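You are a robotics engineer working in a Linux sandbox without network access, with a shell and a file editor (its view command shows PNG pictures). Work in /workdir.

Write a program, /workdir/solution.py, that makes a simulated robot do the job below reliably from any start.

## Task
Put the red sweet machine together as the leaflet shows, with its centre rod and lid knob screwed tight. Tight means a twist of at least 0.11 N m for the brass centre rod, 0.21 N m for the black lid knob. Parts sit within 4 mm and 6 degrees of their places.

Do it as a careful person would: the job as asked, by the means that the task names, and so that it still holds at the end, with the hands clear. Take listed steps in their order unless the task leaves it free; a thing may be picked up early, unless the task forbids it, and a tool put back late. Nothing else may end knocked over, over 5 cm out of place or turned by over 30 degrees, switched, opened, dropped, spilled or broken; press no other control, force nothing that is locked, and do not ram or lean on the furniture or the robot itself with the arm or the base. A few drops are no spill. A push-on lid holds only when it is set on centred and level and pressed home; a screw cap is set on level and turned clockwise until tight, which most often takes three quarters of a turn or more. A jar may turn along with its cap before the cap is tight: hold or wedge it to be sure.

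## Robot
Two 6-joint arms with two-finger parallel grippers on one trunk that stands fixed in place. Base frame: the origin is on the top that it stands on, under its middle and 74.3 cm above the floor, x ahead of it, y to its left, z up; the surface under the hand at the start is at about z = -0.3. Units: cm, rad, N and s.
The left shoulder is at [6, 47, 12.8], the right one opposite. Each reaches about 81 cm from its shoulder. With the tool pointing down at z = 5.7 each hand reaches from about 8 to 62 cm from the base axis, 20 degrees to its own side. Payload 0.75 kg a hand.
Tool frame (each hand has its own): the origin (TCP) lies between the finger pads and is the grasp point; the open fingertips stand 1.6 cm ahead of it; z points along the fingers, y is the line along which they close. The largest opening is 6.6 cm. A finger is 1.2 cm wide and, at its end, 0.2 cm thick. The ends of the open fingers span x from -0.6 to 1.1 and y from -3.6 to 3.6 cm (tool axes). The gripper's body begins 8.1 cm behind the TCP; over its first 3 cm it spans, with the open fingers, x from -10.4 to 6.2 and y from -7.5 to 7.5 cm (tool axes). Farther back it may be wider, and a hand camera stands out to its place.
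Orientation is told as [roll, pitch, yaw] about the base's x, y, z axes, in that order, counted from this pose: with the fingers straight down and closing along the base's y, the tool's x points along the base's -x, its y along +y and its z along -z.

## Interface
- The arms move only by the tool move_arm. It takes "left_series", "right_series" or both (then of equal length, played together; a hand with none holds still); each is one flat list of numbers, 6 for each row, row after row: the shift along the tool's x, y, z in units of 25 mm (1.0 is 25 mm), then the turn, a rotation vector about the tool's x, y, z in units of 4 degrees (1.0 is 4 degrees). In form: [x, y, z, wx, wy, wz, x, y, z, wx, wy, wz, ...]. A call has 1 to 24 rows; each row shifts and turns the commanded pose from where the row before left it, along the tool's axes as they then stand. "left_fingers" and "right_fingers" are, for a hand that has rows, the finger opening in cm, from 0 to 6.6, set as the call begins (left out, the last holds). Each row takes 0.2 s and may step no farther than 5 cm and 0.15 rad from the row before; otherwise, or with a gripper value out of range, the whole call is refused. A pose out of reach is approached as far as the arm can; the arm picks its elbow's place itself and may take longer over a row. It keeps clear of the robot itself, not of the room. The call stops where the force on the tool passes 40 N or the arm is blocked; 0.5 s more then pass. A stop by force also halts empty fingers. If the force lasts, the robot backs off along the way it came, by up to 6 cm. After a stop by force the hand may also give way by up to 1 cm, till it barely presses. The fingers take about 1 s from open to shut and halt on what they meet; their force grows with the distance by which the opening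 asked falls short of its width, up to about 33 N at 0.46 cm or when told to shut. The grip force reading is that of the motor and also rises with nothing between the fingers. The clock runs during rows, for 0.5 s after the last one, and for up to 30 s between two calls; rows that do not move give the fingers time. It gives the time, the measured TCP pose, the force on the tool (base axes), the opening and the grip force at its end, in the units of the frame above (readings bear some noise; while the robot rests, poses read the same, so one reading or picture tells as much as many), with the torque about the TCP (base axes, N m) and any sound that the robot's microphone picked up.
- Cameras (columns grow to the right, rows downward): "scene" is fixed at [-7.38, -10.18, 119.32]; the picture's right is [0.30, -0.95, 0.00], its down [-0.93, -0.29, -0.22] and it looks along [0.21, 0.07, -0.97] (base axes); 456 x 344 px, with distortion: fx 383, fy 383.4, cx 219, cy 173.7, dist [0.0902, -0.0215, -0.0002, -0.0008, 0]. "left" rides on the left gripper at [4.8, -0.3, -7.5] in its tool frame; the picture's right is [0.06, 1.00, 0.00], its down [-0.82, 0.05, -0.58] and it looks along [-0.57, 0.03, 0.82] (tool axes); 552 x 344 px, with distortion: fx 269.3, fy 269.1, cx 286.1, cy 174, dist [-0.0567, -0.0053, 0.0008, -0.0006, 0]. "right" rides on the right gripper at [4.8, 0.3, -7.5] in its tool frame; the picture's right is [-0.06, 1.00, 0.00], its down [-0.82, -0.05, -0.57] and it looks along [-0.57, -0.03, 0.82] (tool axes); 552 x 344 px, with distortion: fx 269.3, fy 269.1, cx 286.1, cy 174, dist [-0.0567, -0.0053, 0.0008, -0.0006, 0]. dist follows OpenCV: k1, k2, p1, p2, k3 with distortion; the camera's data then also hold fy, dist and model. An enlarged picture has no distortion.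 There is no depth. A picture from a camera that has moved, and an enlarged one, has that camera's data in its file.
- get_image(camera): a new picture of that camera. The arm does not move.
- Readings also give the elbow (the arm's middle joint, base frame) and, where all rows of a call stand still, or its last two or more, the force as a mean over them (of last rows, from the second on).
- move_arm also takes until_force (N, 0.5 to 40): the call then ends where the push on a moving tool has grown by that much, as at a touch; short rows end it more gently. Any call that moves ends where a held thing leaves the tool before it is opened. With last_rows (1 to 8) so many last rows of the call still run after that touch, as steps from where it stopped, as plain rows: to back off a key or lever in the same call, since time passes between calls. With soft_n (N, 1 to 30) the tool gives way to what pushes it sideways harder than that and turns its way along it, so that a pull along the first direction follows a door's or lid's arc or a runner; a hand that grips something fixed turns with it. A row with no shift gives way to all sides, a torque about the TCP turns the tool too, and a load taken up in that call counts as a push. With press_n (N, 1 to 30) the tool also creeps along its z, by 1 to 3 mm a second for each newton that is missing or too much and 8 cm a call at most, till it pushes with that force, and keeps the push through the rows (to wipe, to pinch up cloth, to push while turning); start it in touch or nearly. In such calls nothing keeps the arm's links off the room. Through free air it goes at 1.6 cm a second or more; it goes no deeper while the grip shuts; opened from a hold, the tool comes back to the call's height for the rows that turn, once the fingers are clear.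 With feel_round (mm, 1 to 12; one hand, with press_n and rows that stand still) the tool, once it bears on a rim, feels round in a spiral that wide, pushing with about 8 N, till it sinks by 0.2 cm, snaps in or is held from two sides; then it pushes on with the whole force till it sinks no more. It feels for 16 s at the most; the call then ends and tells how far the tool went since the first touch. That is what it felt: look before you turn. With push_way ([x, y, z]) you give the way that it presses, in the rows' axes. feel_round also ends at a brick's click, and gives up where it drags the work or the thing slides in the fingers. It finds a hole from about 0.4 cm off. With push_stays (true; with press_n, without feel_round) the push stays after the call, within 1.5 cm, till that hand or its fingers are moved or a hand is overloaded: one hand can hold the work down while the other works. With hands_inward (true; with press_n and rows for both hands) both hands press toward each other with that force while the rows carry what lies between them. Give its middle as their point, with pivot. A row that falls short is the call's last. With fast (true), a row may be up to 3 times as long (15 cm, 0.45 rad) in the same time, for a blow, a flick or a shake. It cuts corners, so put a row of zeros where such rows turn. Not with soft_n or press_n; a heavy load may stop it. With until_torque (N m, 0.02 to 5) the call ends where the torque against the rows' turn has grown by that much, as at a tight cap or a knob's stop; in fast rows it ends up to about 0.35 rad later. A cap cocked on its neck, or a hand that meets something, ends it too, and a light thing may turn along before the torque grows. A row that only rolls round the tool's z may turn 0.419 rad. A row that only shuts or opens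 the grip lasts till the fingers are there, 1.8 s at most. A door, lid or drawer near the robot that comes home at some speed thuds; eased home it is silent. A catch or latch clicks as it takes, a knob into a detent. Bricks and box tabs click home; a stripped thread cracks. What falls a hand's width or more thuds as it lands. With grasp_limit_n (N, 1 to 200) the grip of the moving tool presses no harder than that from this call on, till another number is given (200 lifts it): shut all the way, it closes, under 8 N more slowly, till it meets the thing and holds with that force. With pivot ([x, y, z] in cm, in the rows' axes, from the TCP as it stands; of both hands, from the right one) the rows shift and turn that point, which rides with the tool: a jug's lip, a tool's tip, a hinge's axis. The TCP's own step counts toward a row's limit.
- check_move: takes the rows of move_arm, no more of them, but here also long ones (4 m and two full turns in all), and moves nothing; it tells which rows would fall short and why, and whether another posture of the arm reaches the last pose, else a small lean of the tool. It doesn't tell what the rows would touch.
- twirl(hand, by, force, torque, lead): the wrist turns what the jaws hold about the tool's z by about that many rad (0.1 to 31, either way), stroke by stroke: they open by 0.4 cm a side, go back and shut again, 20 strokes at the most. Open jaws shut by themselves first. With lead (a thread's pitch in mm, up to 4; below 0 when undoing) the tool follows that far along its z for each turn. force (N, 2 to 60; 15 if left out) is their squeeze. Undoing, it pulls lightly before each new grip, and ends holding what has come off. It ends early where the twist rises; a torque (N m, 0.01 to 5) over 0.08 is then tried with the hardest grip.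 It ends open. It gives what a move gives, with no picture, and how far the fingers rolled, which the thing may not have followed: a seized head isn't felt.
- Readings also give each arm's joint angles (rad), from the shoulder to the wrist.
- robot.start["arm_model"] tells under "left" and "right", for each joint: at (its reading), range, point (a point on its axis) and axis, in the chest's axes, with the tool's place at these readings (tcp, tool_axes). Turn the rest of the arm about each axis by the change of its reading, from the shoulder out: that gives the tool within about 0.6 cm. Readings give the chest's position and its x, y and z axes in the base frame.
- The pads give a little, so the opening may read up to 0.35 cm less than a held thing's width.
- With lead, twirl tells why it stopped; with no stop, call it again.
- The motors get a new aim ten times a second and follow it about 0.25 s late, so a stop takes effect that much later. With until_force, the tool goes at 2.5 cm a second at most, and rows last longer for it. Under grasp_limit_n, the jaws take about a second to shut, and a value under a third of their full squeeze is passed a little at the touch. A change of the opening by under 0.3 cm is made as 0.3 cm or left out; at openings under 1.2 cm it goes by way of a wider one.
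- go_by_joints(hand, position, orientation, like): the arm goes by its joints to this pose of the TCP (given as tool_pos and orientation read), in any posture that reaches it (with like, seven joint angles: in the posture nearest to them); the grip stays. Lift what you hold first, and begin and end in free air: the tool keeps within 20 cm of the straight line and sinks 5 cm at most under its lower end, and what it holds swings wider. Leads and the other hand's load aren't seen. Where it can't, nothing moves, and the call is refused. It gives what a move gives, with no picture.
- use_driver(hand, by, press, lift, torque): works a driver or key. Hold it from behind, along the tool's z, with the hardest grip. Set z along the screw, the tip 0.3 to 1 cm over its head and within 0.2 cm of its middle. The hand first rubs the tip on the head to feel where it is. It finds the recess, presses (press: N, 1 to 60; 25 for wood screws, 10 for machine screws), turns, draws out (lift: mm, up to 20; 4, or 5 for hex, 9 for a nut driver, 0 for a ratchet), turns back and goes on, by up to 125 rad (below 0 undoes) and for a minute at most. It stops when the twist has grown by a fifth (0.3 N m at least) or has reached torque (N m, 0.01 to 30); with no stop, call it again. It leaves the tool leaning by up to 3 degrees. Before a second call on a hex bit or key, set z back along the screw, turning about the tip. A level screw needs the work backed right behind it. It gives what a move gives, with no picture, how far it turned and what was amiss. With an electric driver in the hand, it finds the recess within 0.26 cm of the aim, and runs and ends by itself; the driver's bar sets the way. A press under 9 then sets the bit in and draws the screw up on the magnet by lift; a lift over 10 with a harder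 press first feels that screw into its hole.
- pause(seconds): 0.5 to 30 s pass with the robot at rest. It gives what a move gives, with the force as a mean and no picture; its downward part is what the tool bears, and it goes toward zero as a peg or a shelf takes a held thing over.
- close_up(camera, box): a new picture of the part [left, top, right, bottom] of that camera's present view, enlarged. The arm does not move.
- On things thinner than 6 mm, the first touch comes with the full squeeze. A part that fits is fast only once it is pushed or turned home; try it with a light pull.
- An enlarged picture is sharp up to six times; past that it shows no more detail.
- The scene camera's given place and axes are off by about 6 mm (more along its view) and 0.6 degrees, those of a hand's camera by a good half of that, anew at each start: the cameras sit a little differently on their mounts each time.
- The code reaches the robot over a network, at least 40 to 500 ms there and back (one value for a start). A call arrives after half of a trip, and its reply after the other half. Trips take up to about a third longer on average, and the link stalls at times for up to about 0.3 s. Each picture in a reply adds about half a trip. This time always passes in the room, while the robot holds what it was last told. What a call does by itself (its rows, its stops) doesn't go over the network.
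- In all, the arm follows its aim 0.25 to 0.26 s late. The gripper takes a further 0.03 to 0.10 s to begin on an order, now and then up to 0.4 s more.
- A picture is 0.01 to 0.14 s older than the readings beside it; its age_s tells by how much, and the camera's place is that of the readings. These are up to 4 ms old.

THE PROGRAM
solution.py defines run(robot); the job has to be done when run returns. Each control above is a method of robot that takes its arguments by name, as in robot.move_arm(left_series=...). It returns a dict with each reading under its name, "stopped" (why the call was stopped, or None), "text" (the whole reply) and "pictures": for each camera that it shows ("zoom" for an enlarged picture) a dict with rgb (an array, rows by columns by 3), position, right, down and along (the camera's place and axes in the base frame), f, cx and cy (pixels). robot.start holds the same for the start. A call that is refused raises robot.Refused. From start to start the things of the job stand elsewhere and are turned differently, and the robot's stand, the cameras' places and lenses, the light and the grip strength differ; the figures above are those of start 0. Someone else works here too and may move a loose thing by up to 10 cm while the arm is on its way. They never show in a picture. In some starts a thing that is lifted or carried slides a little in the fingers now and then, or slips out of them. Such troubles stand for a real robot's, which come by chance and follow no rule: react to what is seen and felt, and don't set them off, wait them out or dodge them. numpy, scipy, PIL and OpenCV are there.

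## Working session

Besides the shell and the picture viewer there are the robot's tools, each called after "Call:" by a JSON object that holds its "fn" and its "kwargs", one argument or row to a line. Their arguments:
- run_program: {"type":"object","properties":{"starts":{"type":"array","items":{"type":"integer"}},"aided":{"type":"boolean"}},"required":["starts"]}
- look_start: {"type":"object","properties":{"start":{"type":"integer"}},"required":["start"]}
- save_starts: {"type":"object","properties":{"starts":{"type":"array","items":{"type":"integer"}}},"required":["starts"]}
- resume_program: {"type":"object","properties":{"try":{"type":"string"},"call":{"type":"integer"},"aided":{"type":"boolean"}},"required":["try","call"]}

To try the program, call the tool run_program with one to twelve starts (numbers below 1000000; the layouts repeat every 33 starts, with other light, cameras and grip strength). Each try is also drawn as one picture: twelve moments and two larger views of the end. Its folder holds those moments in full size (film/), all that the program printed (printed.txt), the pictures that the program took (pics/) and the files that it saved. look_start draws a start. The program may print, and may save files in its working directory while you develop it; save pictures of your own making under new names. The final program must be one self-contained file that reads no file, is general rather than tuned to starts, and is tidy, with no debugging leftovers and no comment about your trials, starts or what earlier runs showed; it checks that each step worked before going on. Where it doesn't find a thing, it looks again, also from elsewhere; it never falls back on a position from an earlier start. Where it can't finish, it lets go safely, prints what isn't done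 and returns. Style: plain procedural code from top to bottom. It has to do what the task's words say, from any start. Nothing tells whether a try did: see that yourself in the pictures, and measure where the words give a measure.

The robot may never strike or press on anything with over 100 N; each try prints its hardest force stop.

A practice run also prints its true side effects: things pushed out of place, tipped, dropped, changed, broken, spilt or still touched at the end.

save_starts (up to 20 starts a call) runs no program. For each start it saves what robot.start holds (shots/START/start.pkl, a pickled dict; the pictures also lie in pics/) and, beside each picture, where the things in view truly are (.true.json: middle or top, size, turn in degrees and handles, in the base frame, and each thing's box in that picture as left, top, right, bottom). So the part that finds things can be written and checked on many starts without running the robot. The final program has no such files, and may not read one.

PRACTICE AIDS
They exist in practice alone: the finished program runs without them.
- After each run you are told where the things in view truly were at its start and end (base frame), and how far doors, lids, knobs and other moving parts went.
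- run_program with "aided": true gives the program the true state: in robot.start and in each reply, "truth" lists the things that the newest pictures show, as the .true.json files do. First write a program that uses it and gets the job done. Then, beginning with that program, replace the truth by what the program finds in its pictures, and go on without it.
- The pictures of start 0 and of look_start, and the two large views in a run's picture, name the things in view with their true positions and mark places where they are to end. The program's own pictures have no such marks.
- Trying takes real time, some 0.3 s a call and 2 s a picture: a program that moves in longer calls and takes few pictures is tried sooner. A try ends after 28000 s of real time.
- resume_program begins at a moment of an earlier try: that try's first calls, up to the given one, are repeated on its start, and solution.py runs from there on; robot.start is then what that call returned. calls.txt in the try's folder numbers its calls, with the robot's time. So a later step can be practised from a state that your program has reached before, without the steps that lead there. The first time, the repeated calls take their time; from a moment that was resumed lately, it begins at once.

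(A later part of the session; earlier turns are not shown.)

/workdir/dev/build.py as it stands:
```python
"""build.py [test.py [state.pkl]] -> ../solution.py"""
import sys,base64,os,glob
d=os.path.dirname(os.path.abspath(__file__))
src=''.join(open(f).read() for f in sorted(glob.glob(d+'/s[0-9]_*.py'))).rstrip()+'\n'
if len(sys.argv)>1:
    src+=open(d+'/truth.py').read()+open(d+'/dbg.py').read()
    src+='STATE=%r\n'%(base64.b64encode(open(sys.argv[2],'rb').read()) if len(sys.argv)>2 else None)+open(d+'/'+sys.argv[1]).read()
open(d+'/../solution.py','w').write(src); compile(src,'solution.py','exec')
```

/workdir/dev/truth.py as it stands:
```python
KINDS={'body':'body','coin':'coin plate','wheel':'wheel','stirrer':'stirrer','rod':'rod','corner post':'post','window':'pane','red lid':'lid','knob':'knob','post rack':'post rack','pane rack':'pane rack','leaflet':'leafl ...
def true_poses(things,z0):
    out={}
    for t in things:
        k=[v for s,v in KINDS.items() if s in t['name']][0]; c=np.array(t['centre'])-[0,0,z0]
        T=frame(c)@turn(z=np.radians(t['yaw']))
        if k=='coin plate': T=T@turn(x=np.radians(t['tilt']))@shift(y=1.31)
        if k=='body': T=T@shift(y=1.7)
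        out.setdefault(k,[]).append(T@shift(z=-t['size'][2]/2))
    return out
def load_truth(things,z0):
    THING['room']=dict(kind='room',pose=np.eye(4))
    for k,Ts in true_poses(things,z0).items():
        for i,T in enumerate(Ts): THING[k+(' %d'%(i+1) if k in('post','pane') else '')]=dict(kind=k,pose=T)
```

```bash
cd /workdir/dev; cat s4_vision.py s5_calib.py
```

```text
# ---------------------------------------------------------------- pictures, and fitting shapes to their edges

def camera_pose(picture):
    axes = np.array([picture["right"], picture["down"], picture["along"]]).T
    return frame(picture["position"], Rotation.from_matrix(axes).as_matrix())


def lens_of(picture):
    return dict(focal=np.array([picture["f"], picture.get("fy", picture["f"])]), centre=np.array([picture["cx"], picture["cy"]]),
                dist=np.array(picture.get("dist", np.zeros(5)), float), size=np.array(picture["rgb"].shape[1::-1]))


def sight(camera, q=None):
    """A camera's lens, its pose and the arms that may block it, now or with its arm in posture q."""
    balls = [arm_balls(hand, q, OPEN) if hand == camera and q is not None else arm_balls(hand) for hand in HANDS]
    centres, radii = np.vstack([b[0] for b in balls]), np.concatenate([b[1] for b in balls])
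    pose = SCENE["pose"] if camera == "scene" else tool(camera, q) @ ARM[camera]["eye"]
    beyond = np.linalg.norm(centres - pose[:3, 3], axis=1) > radii + 1.5
    lens = SCENE["lens"] if camera == "scene" else ARM[camera]["lens"]
    return dict(lens, camera=camera, pose=pose, blocks=(apply(inv(pose), centres[beyond]), radii[beyond] + 0.2))


def make_view(camera, picture):
    tone = cv2.GaussianBlur(16 * np.sqrt(picture["rgb"].astype(np.float32) + 4), (0, 0), 0.8)
    return dict(sight(camera), **lens_of(picture), tone=tone)


def project(view, points):
    local = apply(inv(view["pose"]), points)
    flat = local[..., :2] / np.maximum(local[..., 2:], 1e-3)
    if view["dist"].any():
        k1, k2, p1, p2, _ = view["dist"]
        square = np.minimum((flat ** 2).sum(-1, keepdims=True), 2.5)
        flat = flat * (1 + k1 * square + k2 * square ** 2 + 2 * np.clip(flat, -2, 2) @ [[p2], [p1]]) + square * (p2, p1)
    return flat * view["focal"] + view["centre"]


def photograph(robot, camera, points=None, margin=1.0):
    """A picture, enlarged on these points if any are given."""
    if points is None:
        return make_view(camera, take_readings(robot.get_image(camera=camera))["pictures"][camera])
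    whole = sight(camera)
    pixels = project(whole, points)
    inside = in_picture(whole, pixels)
    if not inside.any():
        return photograph(robot, camera)
    rim = margin * whole["focal"] / np.linalg.norm(points[inside] - whole["pose"][:3, 3], axis=1).mean()
    low, high = pixels[inside].min(0) - rim, pixels[inside].max(0) + rim
    half = np.maximum((high - low) / 2, whole["size"] / 12)
    corners = np.clip([(low + high) / 2 - half, (low + high) / 2 + half], 0, whole["size"])
    reply = robot.close_up(camera=camera, box=[int(value) for value in corners.ravel()])
    return make_view(camera, take_readings(reply)["pictures"]["zoom"])


def in_picture(view, pixels):
    return ((pixels > 3) & (pixels < view["size"] - 4)).all(-1)


def stroke(a, b, pitch=0.5, radius=0.0):
    """Edge samples along a line: rows of point, direction and the signed radius of a rod whose contour is meant."""
    a, b = np.array(a, float), np.array(b, float)
    count = int(np.linalg.norm(b - a) / pitch) + 2
    points = a + (b - a) * (np.arange(count)[:, None] + 0.75) / (count + 0.5)
    return np.hstack([points, np.tile(np.r_[unit(b - a), radius], (count, 1))])


def contours(a, b, radius):
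    return np.vstack([stroke(a, b, 0.4, side * radius) for side in (-1, 1)])


def outline(corners, z, pitch=0.5):
    return np.vstack([stroke((*corners[i - 1], z), (*corners[i], z), pitch) for i in range(len(corners))])


def rectangle(half_x, half_y, z, x=0.0, y=0.0, pitch=0.5):
    return outline([(x + i * half_x, y + j * half_y) for i, j in CORNERS], z, pitch)


def uprights(corners, bottom, top, pitch=0.5):
    return np.vstack([stroke((x, y, bottom), (x, y, top), pitch) for x, y in corners])


def cage(half_x, half_y, bottom, top, pitch=0.5):
    return np.vstack([rectangle(half_x, half_y, bottom, pitch=pitch), rectangle(half_x, half_y, top, pitch=pitch),
                      uprights(np.multiply(CORNERS, (half_x, half_y)), bottom, top, pitch)])


def ring(radius, z, x=0.0, y=0.0):
    a = circle(int(16 + 10 * radius))
    return np.c_[x + radius * np.cos(a), y + radius * np.sin(a), z + 0 * a, -np.sin(a), np.cos(a), 0 * a, 0 * a]


def moved_edges(T, edges):
    return np.hstack([apply(T, edges[:, :3]), edges[:, 3:6] @ T[:3, :3].T, edges[:, 6:]])


def all_round(edges, count):
    return np.vstack([moved_edges(turn(z=angle), edges) for angle in circle(count)])


POST_PROFILE = [apply(turn(z=angle), (x, y, 0))[:2] for angle in circle(4)
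                for x, y in ((0.8, -0.25), (0.4, -0.25), (0.4, 0.25), (0.8, 0.25), (0.8, 0.8))]
YELLOW_BAR_TOPS = (0.8, PANE_HEIGHT - 0.2)
EDGES = {
    "body": [rectangle(6.7, 6.7, DECK, pitch=0.8), rectangle(3.9, 3.9, DECK, pitch=0.7), ring(0.3, SPINDLE_TOP),
             all_round(rectangle(0.83, 0.83, DECK, SOCKET, SOCKET), 4), uprights(np.multiply(CORNERS, 6.7), 2, DECK, 1)],
    "front": [rectangle(7.8, 9.5, z, y=-1.7, pitch=1) for z in (0, 1.2)]
             + [rectangle(3, 2, 3, y=-8.8), uprights([(-3.6, -7.9), (3.6, -7.9)], 5, 9.45)],
    "coin plate": [cage(2.95, 0.29, 0, 5.5, 0.4)],
    "wheel": [ring(3.75, 1), ring(3.75, 0), ring(1.19, 2.4), ring(0.55, 2.4), all_round(ring(1, 1, 2.5), 3)],
    "stirrer": [ring(1.19, 1.4), ring(0.55, 1.4), ring(1.19, 0), all_round(contours((1.2, 0, 0.25), (3.3, 0, 0.25), 0.26), 4)],
    "rod": [ring(1.08, 0), ring(1.08, 1.5), ring(0.98, 5.5), ring(0.98, 8.3), ring(0.3, 12)],
    "post": [outline(POST_PROFILE, POST_LENGTH), outline(POST_PROFILE, 0), uprights(np.multiply(CORNERS, 0.8), 0, POST_LENGTH),
             all_round(uprights([(0.8, -0.25), (0.8, 0.25)], 0, POST_LENGTH, 1), 4)],
    "pane": [cage(4.75, 0.15, 0, PANE_HEIGHT)] + [cage(4.15, 0.16, top - 0.6, top) for top in YELLOW_BAR_TOPS],
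    "lid": [cage(6.6, 6.6, 0, 1.2, 0.7), ring(1.8, 2.8), ring(0.68, 2.8)],
    "knob": [ring(1.56, 1.75), ring(1.56, 0.05)],
    "post rack": [cage(6, 10, 0, 2, 1)],
    "pane rack": [cage(6.2, 10, 0, 2.6, 1)],
    "leaflet": [moved_edges(shift(0, -2.2, 13.4) @ turn(x=np.pi / 3), rectangle(21, 15.1, 0, pitch=1.5))],
}
EDGES = {kind: np.vstack(edges + [contours((x, y, z - half), (x, y, z + half), radius)
                                  for x, y, z, radius, _, half, is_round in SHAPE[kind] if is_round])
         for kind, edges in EDGES.items()}


def hidden_by(kind, T, points, eye, grow):
    """Which points a shape, grown by that much, hides from the eye."""
    solids, back = SHAPE[kind], inv(T)
    origin = apply(back, eye) - solids[:, :3]
    ray = ((points - eye) @ back[:3, :3].T)[:, None] + 1e-9
    half = solids[:, 3:6] + grow
    first, second = (-half - origin) / ray, (half - origin) / ray
    enter, leave = np.minimum(first, second).max(2), np.maximum(first, second).min(2)
    a, b = (ray[..., :2] ** 2).sum(2), (ray[..., :2] * origin[:, :2]).sum(2)
    spread = np.sqrt(np.maximum(b * b - a * ((origin[:, :2] ** 2).sum(1) - half[:, 0] ** 2), 0))
    enter = np.where(solids[:, 6], np.maximum(enter, (-b - spread) / a), enter)
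    leave = np.where(solids[:, 6], np.minimum(leave, (-b + spread) / a), leave)
    return (np.maximum(enter, 0) < np.minimum(leave, 1)).any(1)


def in_sight(view, points, ignore=()):
    """Which points lie in the picture with no arm or opaque thing in front of them."""
    seen = in_picture(view, project(view, points))
    local = apply(inv(view["pose"]), points[seen])
    centres, radii = view["blocks"]
    along = unit(local) @ centres.T
    near = (centres ** 2).sum(1) - along ** 2 < radii ** 2
    seen[seen] = ~(near & (along > 0) & (along < np.linalg.norm(local, axis=1)[:, None] + 0.2)).any(1)
    eye = view["pose"][:3, 3]
    rays = unit(points[seen] - eye)
    for name, thing in THING.items() if len(rays) else ():
        kind = thing["kind"]
        if name not in ignore and kind not in ("pane", "clutter") and thing["pose"] is not None:
            T, (middle, radius) = pose_of(name), BOUNDS[kind]
            way = apply(T, middle) - eye
            if way @ way - max((rays @ way).max(), 0) ** 2 < radius ** 2:
                seen[seen] = ~hidden_by(kind, T, points[seen], eye, 0.05)
    return seen


def facing_edges(kind, T, eye):
    """The edges and contours of a shape at pose T that the shape itself doesn't hide from the eye."""
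    edges = moved_edges(T, EDGES[kind])
    points, ways, radii = edges[:, :3], edges[:, 3:6], edges[:, 6:]
    side = np.cross(ways, eye - points)
    distance = np.linalg.norm(side, axis=1, keepdims=True)
    across = distance[:, 0] > np.maximum(0.14 * np.linalg.norm(eye - points, axis=1), np.abs(radii[:, 0]))
    sine = np.clip(radii / (distance + 1e-9), -1, 1)
    points += radii * (np.sqrt(1 - sine ** 2) * unit(side) + sine * np.cross(unit(side), ways))
    seen_through = (kind == "pane") & np.isin(EDGES[kind][:, 2], YELLOW_BAR_TOPS)  # a bar's outline is its far upper edge
    return edges[across & (hidden_by(kind, T, points, eye, -0.01) == seen_through)]


def visible_edges(view, name, T):
    """Points, pixels and picture normals of the edges of a thing at pose T that this view shows."""
    edges = facing_edges(kind_of(name), T, view["pose"][:3, 3])
    edges = edges[in_sight(view, edges[:, :3], (name,))]
    pixels = project(view, edges[:, :3])
    along = unit(project(view, edges[:, :3] + 0.01 * edges[:, 3:6]) - pixels)
    return edges[:, :3], pixels, along[:, ::-1] * (-1, 1)


def pixels_per_cm(view, point):
    return view["focal"][0] / np.maximum(apply(inv(view["pose"]), point)[..., 2], 3)


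def nearest_edges(view, pixels, normals, span):
    """Along each normal: the offset of the likeliest edge within span pixels, and whether there is one."""
    offsets = np.arange(-span - 1, span + 1.01, 0.5)
    grid = (pixels[:, None] + normals[:, None] * offsets[:, None]).astype(np.float32)
    profile = cv2.remap(view["tone"], grid[..., 0], grid[..., 1], cv2.INTER_LINEAR, borderMode=cv2.BORDER_REPLICATE)
    slope = np.linalg.norm(profile[:, 2:] - profile[:, :-2], axis=2)
    before, here, after, offsets = slope[:, :-2], slope[:, 1:-1], slope[:, 2:], offsets[2:-2]
    merit = np.minimum(here, 10 + 0.1 * here) * np.exp(-0.85 * (offsets / span) ** 2)
    merit *= (here >= before) & (here > after) & (here > 3)
    best = (np.arange(len(pixels)), merit.argmax(1))
    fine = (after - before)[best] / np.maximum((2 * here - before - after)[best], 1e-6)
    return offsets[best[1]] + 0.25 * np.clip(fine, -1, 1), merit[best] > 0


def refine(name, T, views, spread, about=None, span=0.4):
    """Fit a thing's pose to the edges in the views.

    spread: how far it may plausibly shift and turn, in the frame about (by default level, at its middle).
    Returns the pose, the share and the number of its visible edge samples that fit, and the fit's information matrix.
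    """
    centre = apply(T, middle_of(kind_of(name)))
    about = frame(centre) if about is None else about
    prior = np.diag(1 / np.maximum(spread, 1e-5) ** 2)
    change, start = np.zeros(6), inv(about) @ T
    for width in span * np.array([1, 0.7, 0.45, 0.3, 0.2, 0.15]):
        rows, misses, scales, total = [np.zeros((0, 6))], [[]], [[]], 0
        for view in views:
            points, pixels, normals = visible_edges(view, name, T)
            if len(points):
                search = max(width * pixels_per_cm(view, centre), 2.5)
                offsets, found = nearest_edges(view, pixels, normals, search)
                local = apply(inv(view["pose"]), points)
                pull = np.c_[normals, -(normals * local[:, :2]).sum(1) / local[:, 2]] * view["focal"][0] / local[:, 2:]
                pull = pull @ (inv(about) @ view["pose"])[:3, :3].T
                rows.append(np.c_[pull, np.cross(apply(inv(about), points) - change[:3], pull)][found])
                misses.append(offsets[found])
                scales.append(np.full(found.sum(), max(search / 4, 0.02 * pixels_per_cm(view, centre))))
                total += len(points)
        rows, misses, scales = np.vstack(rows), np.concatenate(misses), np.concatenate(scales)
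        step = np.zeros(6)
        for blur in (2, 1.5, 1, 1, 1):
            weights = 0.3 / ((blur * scales) ** 2 + (misses - rows @ step) ** 2)
            information = rows.T @ (rows * weights[:, None])
            step = np.linalg.solve(information + prior, rows.T @ (weights * misses) - prior @ change)
        change += step
        T = about @ twist(change) @ start
    count = int((np.abs(misses - rows @ step) < 1.6 * scales).sum())
    return dict(pose=T, share=count / max(total, 1), count=count, information=information)


def refine_around(name, T, views, spread, about=None):
    """Refine from T and from a little aside of it, since a fit may cling to a neighbouring edge."""
    starts = [T] + [shift(0.22 * np.cos(angle), 0.22 * np.sin(angle)) @ T for angle in circle(5)]
    fits = [refine(name, start, views, spread, about, 0.25) for start in starts]
    return max(fits, key=lambda fit: fit["share"] + 0.05 * (fit is fits[0]))


def edge_maps(view, radius):
    """For eight directions: how clearly, in per cent, an edge passes within radius pixels, less the clutter around."""
    radius = min((1, 2, 3, 4, 6, 8, 12), key=lambda step: abs(step - radius))
    if ("maps", radius) not in view:
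        tone = view["tone"] if radius < 3 else cv2.GaussianBlur(view["tone"], (0, 0), 1.0)
        dx, dy = cv2.Sobel(tone, -1, 1, 0, scale=1 / 8), cv2.Sobel(tone, -1, 0, 1, scale=1 / 8)
        slopes = [np.linalg.norm(dx * float(np.cos(a)) + dy * float(np.sin(a)), axis=2) for a in circle(16)[:8]]
        disc = cv2.getStructuringElement(cv2.MORPH_ELLIPSE, (2 * radius - 1,) * 2)
        maps = []
        for i in range(8):
            clear = np.maximum(slopes[i] - slopes[i - 4] - 0.7, 0)
            near = cv2.GaussianBlur(cv2.dilate(clear / (clear + 3), disc), (0, 0), 0.5 * radius)
            maps.append(near - 0.7 * cv2.blur(near, (8 * radius + 5,) * 2))
        view["maps", radius] = np.round(100 * np.array(maps)).astype(np.int8)
    return view["maps", radius]


def match(name, poses, shifts, views, pitch):
    """Of these poses, each tried with all shifts: the one whose edges the views show best, and its score."""
    best = (-1, poses[0])
    squares = (shifts ** 2).sum(1)
    for T in poses:
        score, count = np.zeros(len(shifts)), 0.2 * len(views) * len(EDGES[kind_of(name)])
        for view in views:
            points, _, normals = visible_edges(view, name, T)
            if len(points):
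                maps = edge_maps(view, 0.5 * pitch * pixels_per_cm(view, points.mean(0)))
                ways = np.round(np.arctan2(normals[:, 1], normals[:, 0]) * 8 / np.pi).astype(int) % 8
                pixels = np.clip(project(view, points + shifts[:, None]) + 0.5, 0, view["size"] - 1).astype(int)
                score += (maps[ways, pixels[..., 1], pixels[..., 0]] * in_picture(view, pixels)).sum(1)
                count += len(points)
        score *= (1 - 0.2 * squares / (squares.max() + 0.1)) / (100 * count)
        if score.max() > best[0]:
            best = (score.max(), frame(shifts[score.argmax()]) @ T)
    return best


def fit_resting(name, poses, views):
    """Fit a thing that rests within a centimetre of one of these poses."""
    lean = 0.04 if kind_of(name) in ("post", "pane", "coin plate") else 0.004
    T = match(name, poses, lattice(1.05, 1.05, 0, 0.15), views, 0.25)[1]
    return refine(name, T, views, (0.5, 0.5, 0.1, lean, lean, 0.1), span=0.3)


def fit_one_view(name, T, view):
    """Let a fitted pose take up the small errors of one view."""
    return refine_around(name, T, [view], (0.15, 0.15, 0.05, 0.004, 0.004, 0.01))


def viewpoints(hand, target, distances, count=1500):
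    """Postures in which the hand's camera has the target in the part of its picture that the fingers leave free."""
    eye, found = ARM[hand]["eye"], []
    for _ in range(count):
        yaw, tilt, roll, right, down = DICE.uniform((-np.pi, -1.3, -0.4, -0.5, -0.38), (np.pi, 0.4, 0.4, 0.5, -0.1))
        T = turn(z=yaw) @ turn(y=tilt) @ turn(x=roll) @ DOWN
        way = (T @ eye)[:3, :3] @ unit(np.array([right, down, 1])) * DICE.uniform(*distances)
        q = reach(hand, frame(target - way - (T @ eye)[:3, 3]) @ T, 0.05)
        if q is not None and q[2] > 0.6 and q[4] > 0.4 and abs(q[3]) < 1.7 and wrist_radius(q) > 11:
            found.append((q, -way))
    return found


def from_new_side(views, points, steepness):
    """A preference for near viewpoints of that steepness that see the points from another side than these views do."""
    sides = [unit(view["pose"][:3, 3] - points.mean(0)) for view in views]
    return lambda way: (2 * abs(unit(way)[2] - steepness) + np.linalg.norm(way) / 30
                        + sum(2.5 * max(0, unit(way) @ side - 0.4) for side in sides))


def go_and_see(robot, hand, points, distances, preference, ignore=()):
    """Bring the hand's camera to where it sees the points. preference rates the vector from them to the camera."""
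    def blocked(q):
        if clearance(hand, q, OPEN) < 3:
            return np.inf
        return 4 * (1 - in_sight(sight(hand, q), points[::len(points) // 60 + 1], ignore).mean())

    options = [(preference(way) + 0.08 * np.abs(q - ARM[hand]["q"]).max(), q)
               for q, way in viewpoints(hand, points.mean(0), distances)]
    for _ in range(5):
        best = cheapest(options, blocked)
        stops = best and route(hand, best[1])
        if stops or not best:
            break
        options = [option for option in options if np.abs(option[1] - best[1])[:3].max() > 0.3]
    if not stops:
        raise Trouble(f"the {hand} camera finds no place to look from")
    travel(robot, hand, best[1], stops)
    if ARM[hand]["width"] < OPEN - 0.4:
        set_fingers(robot, hand, OPEN, 1)


# ---------------------------------------------------------------- calibrating the arms and cameras on the body

SIGHTINGS = []  # hand, joint readings, the deck's pose in the camera, and the weight of that pose
NOMINAL = np.r_[np.zeros(14), 0.5, np.zeros(3)]
PLAY = np.array([0.018, 0.004, 0.014, 0.04, 0.04, 0.04] + [0.35] * 3 + [0.005] * 3 + [0.2, 0.2, 0.6] + [0.006] * 3)


def wake(robot):
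    start = robot.start
    for hand in HANDS:
        ARM[hand] = dict(held=None, calls=np.inf, trail=[], way=np.zeros(6), trim=np.zeros(6), drag=np.ones(6),
                         lens=lens_of(start["pictures"][hand]))
    take_readings(start)
    for hand, arm in ARM.items():
        arm["command"] = arm["q"]
        arm["mount"] = inv(SHOULDER[hand] @ chain(arm["q"])[0]) @ camera_pose(start["pictures"][hand])
        set_calibration(hand, NOMINAL)
    SCENE.update(lens=lens_of(start["pictures"]["scene"]), pose=shift(z=NOMINAL[14]) @ camera_pose(start["pictures"]["scene"]))


def upright(x, y, yaw, z=0.0):
    return shift(x, y, z) @ turn(z=yaw)


def landmark():
    """The part by which the machine is made out, and the height of its flat top."""
    return ("lid", 1.2) if THING.get("lid", {}).get("fitted") else ("body", DECK)


def fit_machine(view, slack, swing):
    """The landmark's pose as one view shows it, sought within slack and swing of where it should be. None if unclear."""
    name, top = landmark()
    T, jump = pose_of(name), np.eye(4)
    if slack:
        pitch = max(0.35, slack / 18)
        poses = [T @ shift(z=z) @ turn(z=yaw) for yaw, z, _ in lattice(swing, 0.05 * (slack > 2), 0, 0.05) * (1, 20, 0)]
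        jump = match(name, poses, lattice(slack, slack, 0, pitch), [view], 1.4 * pitch)[1] @ inv(T)
        view = dict(view, pose=inv(jump) @ view["pose"])  # moving the camera instead keeps the machine's parts together
        T = refine(name, T, [view], [1] * 3 + [0.05] * 3, T @ shift(z=top), 0.7)["pose"]
    fit = refine(name, T, [view], [0.5] * 3 + [0.02] * 3 if slack else (0.2, 0.2, 0.1, 0.003, 0.003, 0.01), T @ shift(z=top), 0.33)
    return dict(fit, pose=jump @ fit["pose"]) if fit["share"] > 0.6 and fit["count"] > 40 else None


def note_sighting(hand, view, fit):
    covariance = np.linalg.inv(fit["information"] + 1e-3 * np.eye(6)) + np.diag([0.03] * 3 + [0.0017] * 3) ** 2
    weight = np.linalg.cholesky(np.linalg.inv(covariance)).T
    SIGHTINGS.append((hand, ARM[hand]["q"], inv(view["pose"]) @ fit["pose"] @ shift(z=DECK), weight))


def solve_calibration():
    """Fit both arms' errors and the body's place to all sightings. Returns how far each sighting is off, in sigmas."""
    def misses(values):
        rows = []
        for hand, errors in zip(HANDS, values[:36].reshape(2, 18)):
            set_calibration(hand, NOMINAL + PLAY * errors)
        for hand, q, seen, weight in SIGHTINGS:
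            off = inv(tool(hand, q) @ ARM[hand]["eye"] @ seen) @ upright(*values[36:], DECK)
            rows.append(weight @ np.r_[off[:3, 3], off[2, 1], off[0, 2], off[1, 0]])
        return np.array(rows)

    def costs(values):
        rows = misses(values)
        return np.r_[(rows / (1 + (rows ** 2).sum(1, keepdims=True) / 25) ** 0.3).ravel(), values[:36],
                     0.01 * (values[36:] - guess[36:])]

    stand = (*pose_of("body")[:2, 3], yaw_of(pose_of("body")))
    guess = np.concatenate([(ARM[hand]["calibration"] - NOMINAL) / PLAY for hand in HANDS] + [stand])
    values = least_squares(costs, guess, x_scale="jac", max_nfev=25, ftol=1e-5).x
    move_body(upright(*values[36:]))
    return np.sqrt((misses(values) ** 2).mean(1))


def move_body(T):
    """Put the body at T, with all that has been fitted to it."""
    change = T @ inv(THING["body"]["pose"])
    for name, thing in THING.items():
        if name == "body" or thing.get("fitted"):
            thing["pose"] = change @ thing["pose"]


def deck_points():
    name, top = landmark()
    return apply(pose_of(name), lattice(6, 6, 0, 3) + (0, 0, top + 0.1))


def machine_view(robot, hand, name, slack=2):
    """An enlarged picture of a part, its camera placed by what that camera sees of the machine. None if that is unclear.

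    Where the machine is plainly seen to have been pushed aside, by slack at most, its pose follows.
    """
    mark, top = landmark()
    wide = photograph(robot, hand, points_of(mark), max(1.5, 0.8 * slack))
    fit = fit_machine(wide, 0, 0)
    if slack and (not fit or fit["share"] < 0.7):
        wider = fit_machine(wide, slack, 0.4 if slack < 5 else 0.75)
        if wider and wider["share"] > 0.72 and wider["count"] > max(70, 1.1 * fit["count"] if fit else 0):
            fit = wider
    if not fit:
        return None
    seen, old = fit["pose"] @ shift(z=top), pose_of(mark) @ shift(z=top)
    distance, angle = apart(seen, old)
    if slack and (distance > 0.35 or angle > 0.025) and fit["share"] > 0.72 and fit["count"] > 70:
        move_body(upright(*seen[:2, 3], yaw_of(seen)) @ inv(upright(*old[:2, 3], yaw_of(old))) @ pose_of("body"))
    view = wide if name == mark else photograph(robot, hand, points_of(name), 2)
    return dict(view, pose=pose_of(mark) @ inv(fit["pose"]) @ view["pose"])


def calibrate(robot, hand, wanted=8):
    """Look at the body from postures that differ as much as can be, and fit the arm's errors to what is seen.

    Returns whether the body was made out often enough.
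    """
    def merit(q):
        if not good:
            return unit(sight(hand, q)["pose"][:3, 3] - deck_points().mean(0))[2]
        return min(np.linalg.norm((q - old) * (2, 1.5, 1.5, 1, 1, 0.5)) for old in tried)

    tried, good = [], 0
    park(robot, OTHER[hand])
    while good < wanted and len(tried) < 3 * good + 5:
        slack = (4.5, 4.5, 3, 1.5, 0.7)[min(good, 4)] if SIGHTINGS else 9
        options = viewpoints(hand, deck_points().mean(0), (20 if good else 28, 42), 2500)
        postures = sorted((q for q, way in options if unit(way)[2] > 0.55), key=merit, reverse=True)
        tried.append(next((q for q in postures if clearance(hand, q) > 4.5
                           and in_sight(sight(hand, q), deck_points(), ("body",)).mean() > 0.9), PARKED))
        travel(robot, hand, tried[-1])
        view = photograph(robot, hand, deck_points(), 1.5 + slack)
        fit = fit_machine(view, slack, 0.03 * slack if SIGHTINGS else np.pi / 4)
        if fit and fit["count"] > 100:
            note_sighting(hand, view, fit)
            good = sum(off < 3 for off, sighting in zip(solve_calibration(), SIGHTINGS) if sighting[0] == hand)
    return good >= wanted - 2
```

```bash
cd /workdir/dev; sleep 560; grep -v "held a twist" o1.txt o2.txt -h | grep -v "assembled" | tail -n +17 | cut -c1-200; grep -c assembled o1.txt o2.txt; pgrep -f mock.py
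```

```text
start 8
   784 calls 5613 rows  coR-25 coL8 whL0 stL8 roL8 poR-25 poR16 poR-55 poR35 paL35 paL35 paL8 paL8 liR35 knR35 q3 2.63
start 9
   786 calls 5813 rows  coR8 whL0 stL0 roR8 poR0 poR25 poR16 poR0 paL-35 paL-35 paR-25 paL16 paL16 liR16 knR16 q3 2.48
start 10
   771 calls 5623 rows  coL8 whL8 stL0 roL8 poR0 poR0 poR16 poR16 paL-35 paR25 paL8 paL8 paL0 liR16 knR-8 q3 2.62
start 11
   763 calls 5565 rows  coR0 whL8 stL0 roR16 poR16 poR35 poR25 poR0 paL-55 paL35 paL16 paL16 liR25 knL16 q3 2.63
start 12
   756 calls 5457 rows  coL-8 whL0 stL0 roL8 poR-25 poL55 poR45 poR16 paL8 paL8 paL0 paL0 liR45 knR45 q3 2.62
start 13
   742 calls 5249 rows  coL-45 whL0 stL16 roL16 poL8 poL8 poL25 poR0 paL25 paL0 paL0 paL0 liR25 knL0 q3 2.61
start 14
   785 calls 5742 rows  coR-16 coL8 whL0 stL0 roR-25 poR-25 poR8 poL35 poR35 paL-45 paL25 paL8 paL16 liR-35 knL-8 q3 2.55
start 15
   740 calls 5239 rows  coL-35 whL0 stL0 roL8 poL16 poL35 poL25 poR16 paL25 paL16 paL0 paL0 liR35 knL35 q3 2.38
start 16
   774 calls 5549 rows  coR-8 coL0 whL0 stR25 roL25 poL16 poL16 poL35 poR16 paL-35 paL-16 paL0 paL8 liR45 knL-35 q3 2.45
start 17
   785 calls 5698 rows  coR45 coR-8 whL0 stL8 roR-16 poR8 poR35 poR16 poR0 paL-55 paL25 paL16 paL16 liR25 knR25 q3 2.50
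start 18
   775 calls 5749 rows  coR0 whL0 stR0 roR8 poR8 poR0 poR0 poR16 paL0 paL16 paL16 paL-35 paR25 liR-8 knR-8 q3 2.50
start 19
   775 calls 5617 rows  coR-35 coL0 whL0 stL0 roL8 poL35 poR16 poR16 poR-45 paL0 paL0 paL0 paL0 liR35 knR35 q3 2.44
start 20
   767 calls 5676 rows  coR-25 whL0 stL0 roR-16 poR8 poR35 poR16 poR0 paL25 paL-55 paL16 paL16 liR16 knL16 q3 2.54
start 21
   755 calls 5543 rows  coR-8 whL0 stL0 roR-16 poR0 poR25 poR25 poR0 paL25 paL25 paL0 paR25 liR25 knR-25 q3 2.53
start 22
   763 calls 5549 rows  coL0 whL0 stL0 roR8 poR8 poR25 poR0 poR0 paL-45 paL16 paL0 paL8 liR8 knR8 q3 2.48
start 23
   760 calls 5405 rows  coR25 whL0 stL0 roR-16 poR8 poR35 poR16 poR0 paL-45 paL25 paL8 paL8 liR25 knR16 q3 2.33
start 24
   772 calls 5642 rows  coR8 whL0 stL-16 roR-8 poR8 poR0 poR0 poR8 paL16 paL25 paL16 paL-35 paR-25 liR0 knL16 q3 2.59
start 25
   755 calls 5497 rows  coR8 whL0 stL0 roL8 poR8 poR35 poR16 poR0 paL-55 paL16 paL8 paL8 liR16 knL8 q3 2.60
start 26
   753 calls 5453 rows  coL-16 whL0 stL0 roL16 poR8 poL25 poR25 poR0 paL-35 paL25 paL8 paL8 liR25 knR-25 q3 2.63
start 27
   798 calls 5824 rows  coR8 whL8 stL-8 roR-16 poR8 poL35 poR16 poR0 paL35 paL-35 paR-35 paL25 paL25 liR-25 knR25 q3 2.44
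start 28
   776 calls 5615 rows  coR-25 coR8 whL0 stR8 roR16 poR8 poR35 poR25 poR0 paL-35 paL8 paL8 paL0 liR25 knR25 q3 2.62
start 29
   775 calls 5597 rows  coR-35 coL8 whL0 stL0 roL16 poR16 poR8 poR-45 poR35 paL-45 paL25 paL8 paL8 liR35 knR35 q3 2.52
start 30
   800 calls 5660 rows  coR-16 whL8 stL8 roR16 poR35 poR8 poR16 poR0 paL-45 paL25 paL25 paL-35 paR-25 liR16 knR16 q3 2.59
start 31
   750 calls 5391 rows  coR8 whL0 stL0 roL8 poR25 poL45 poR35 poR8 paL-35 paL8 paL0 paL0 liR35 knR25 q3 2.51
start 32
   773 calls 5552 rows  coR55 coL0 whR-25 stL0 roL16 poL8 poL25 poL25 poR8 paL16 paL8 paL0 paL0 liR35 knL-8 q3 2.63
o1.txt:17
o2.txt:16
```

```bash
cd /workdir/dev; python3 build.py none.py; cat none.py; cat dbg.py | head -90
```

```text
# ======== dev only
import pickle,base64,time,traceback,builtins,os
np.set_printoptions(suppress=True,linewidth=200)
DBG=dict(calls=0,n=0,truth=[],save=True,seen={},t0=time.time(),fits=[])
LOG=open('log.txt','w')
class Spy:
    def __init__(s,r): s.r=r; s.start=r.start; s.Refused=r.Refused; s.note(r.start)
    def note(s,rep):
        if rep.get('truth') and rep.get('pictures'):
            DBG['truth']=rep['truth']
            for t in rep['truth']:
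                DBG['seen'][t['name'],tuple(np.round(np.array(t['centre'])/2)) if ('corner' in t['name'] or 'window' in t['name']) else 0]=t
                if 'body' in t['name']: DBG['B']=true_poses([t],0)['body'][0]
    def __getattr__(s,k):
        def f(**a):
            DBG['calls']+=1; rep=getattr(s.r,k)(**a); DBG['last']=rep; s.note(rep)
            if rep.get('stopped'): say('STOP',rep['stopped'])
            for l in rep['text'].splitlines():
                if 'sound' in l.lower() or 'heard' in l.lower(): say('SOUND',l)
            return rep
        return f
def say(*a): builtins.print('[%d]'%DBG['calls'],*[np.round(x,2) if isinstance(x,(np.ndarray,float,tuple)) else x for x in a],flush=True,file=LOG)
def print(*a): say('PRINT',*a); builtins.print('[%d]'%DBG['calls'],*a)
def six(T): return '(%.2f %.2f %.2f|%.1f %.1f %.1f)'%(*T[:3,3],*np.degrees(rotvec(T)))
def checkpoint(label):
    pickle.dump((ARM,THING,SCENE,SIGHTINGS,DBG['calls']),open('state_%d.pkl'%DBG['calls'],'wb')); say('CHECKPOINT',label,'t=%d real=%d'%(DBG['last'].get('time',0),time.time()-DBG['t0']))
def restore():
    a,t,s,si,c=pickle.loads(base64.b64decode(STATE)); ARM.update(a); THING.update(t); SCENE.update(s); SIGHTINGS[:]=si; DBG['calls']=c
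def overlay(view,items,label,k=2):
    im=cv2.resize(np.clip(view['tone']*1.05,0,255).astype(np.uint8)[...,::-1],None,fx=k,fy=k,interpolation=cv2.INTER_CUBIC).copy()
    for name,T,col in items:
        for p in visible_edges(view,name,T)[1]: cv2.circle(im,tuple(int(v) for v in ((p+.5)*k-.5)*8),10,col,-1,cv2.LINE_AA,3)
    DBG['n']+=1; cv2.imwrite('o%04d_%03d_%s.jpg'%(DBG['calls'],DBG['n'],label.replace(' ','')),im)
def slim(views): return [dict({k:v for k,v in w.items() if isinstance(k,str) and k!='tone'}) for w in views]
def dump(label,name,views):
    pickle.dump((name,slim(views),ARM,dict(THING,**({name:dict(THING[name],poses=DBG.get('poses'))} if label=='rest' else {})),SCENE,list(DBG['seen'].values()) if label=='survey' else DBG['truth'],DBG.get('B')),open('d%04d_%s.pkl'%(DBG['calls'],label),'wb'))
def true_now(name):
    """true pose of the thing of this kind nearest to the belief, in my world via the body"""
    Ts=[pose_of('body')@inv(DBG['B'])@T for T in true_poses(DBG['truth'],0).get(kind_of(name),[])] if 'B' in DBG else []
    return min(Ts,key=lambda T:apart(T,pose_of(name))[0],default=None)
def versus(name):
    if 'B' not in DBG: return ''
    k=kind_of(name); key=[s for s,v in KINDS.items() if v==k][0]
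    mine=apply(inv(pose_of('body'))@pose_of(name),(0,-1.31,2.75) if k=='coin plate' else middle_of(k))
    c=[(apply(inv(DBG['B']),t['centre']),t) for t in DBG['truth'] if key in t['name']]
    if not c: return 'no truth'
    p,t=min(c,key=lambda c:np.linalg.norm(c[0]-mine))
    return 'TRUE %s yaw %d tilt %s  err %s'%(p.round(2),(t['yaw']-np.degrees(yaw_of(DBG['B']))+180)%360-180,t['tilt'],(mine-p).round(2))
def wrap(fn):
    old=globals()[fn.__name__[1:]]; globals()[fn.__name__[1:]]=lambda *a,**k: fn(old,*a,**k)
@wrap
def _make_view(old,camera,picture): return dict(old(camera,picture),local=1,rgb=cv2.imencode('.jpg',picture['rgb'],[1,97,cv2.IMWRITE_JPEG_SAMPLING_FACTOR,cv2.IMWRITE_JPEG_SAMPLING_FACTOR_444])[1])
@wrap
def _refine(old,name,T,views,spread,about=None,span=0.4):
    f=old(name,T,views,spread,about,span); DBG['fit']=(name,T,f,views); DBG['fits'].append('%s:%.2f/%d'%(name[:2],f['share'],f['count'])); return f
def fits(): s=' '.join(DBG['fits'][-9:]); DBG['fits']=[]; return s
def show(name,before,views,label):
    for v in views: overlay(v,[(name,before,(0,0,255)),(name,pose_of(name),(0,255,0))],label+name)
@wrap
def _fit_held(old,name,views): dump('held',name,views); return old(name,views)
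@wrap
def _fit_resting(old,name,poses,views): DBG['poses']=poses; dump('rest',name,views); return old(name,poses,views)
@wrap
def _survey(old,robot,area,count): v=old(robot,area,count); say('SURVEY',area[0],count); dump('survey',None,v); return v
def off_truth(kind,T):
    if 'B' not in DBG: return -1
    Ts=[pose_of('body')@inv(DBG['B'])@X for X in true_poses(DBG['seen'].values(),0).get(kind,[])]
    return min([np.linalg.norm((apply(X,middle_of(kind))-apply(T,middle_of(kind)))[:2]) for X in Ts],default=-1)
@wrap
def _guesses(old,name,views,area):
    for s,T in old(name,views,area): say('guess',name,'%.2f@%.1f'%(s,off_truth(kind_of(name),T))); yield s,T
@wrap
def _confirm(old,robot,name,T):
    fits(); ok=old(robot,name,T); F=DBG['fit'][2]['pose']; say('  confirm',name,ok,fits(),'off %.2f'%off_truth(kind_of(name),F))
    for v in DBG['fit'][3]: overlay(v,[(name,T,(0,0,255)),(name,F,(0,255,0))],'conf'+name)
    return ok
@wrap
def _solve_calibration(old):
    r=old(); say('  calib',SIGHTINGS[-1][0],fits()[-24:],r.round(1)[-5:]); return r
@wrap
def _calibrate(old,robot,hand,*a):
    r=old(robot,hand,*a); say('CALIB',hand,r,six(pose_of('body')),six(DBG['B']) if 'B' in DBG else ''); return r
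@wrap
def _find_front(old,views): r=old(views); say('FRONT',six(pose_of('body')),six(DBG['B']) if 'B' in DBG else '')
def measured(label,name,call):
    T=pose_of(name); fits(); M=frame(middle_of(kind_of(name)))
    try: return call()
    finally:
        say(label,name,fits(),six(inv(T@M)@pose_of(name)@M),versus(name))
```

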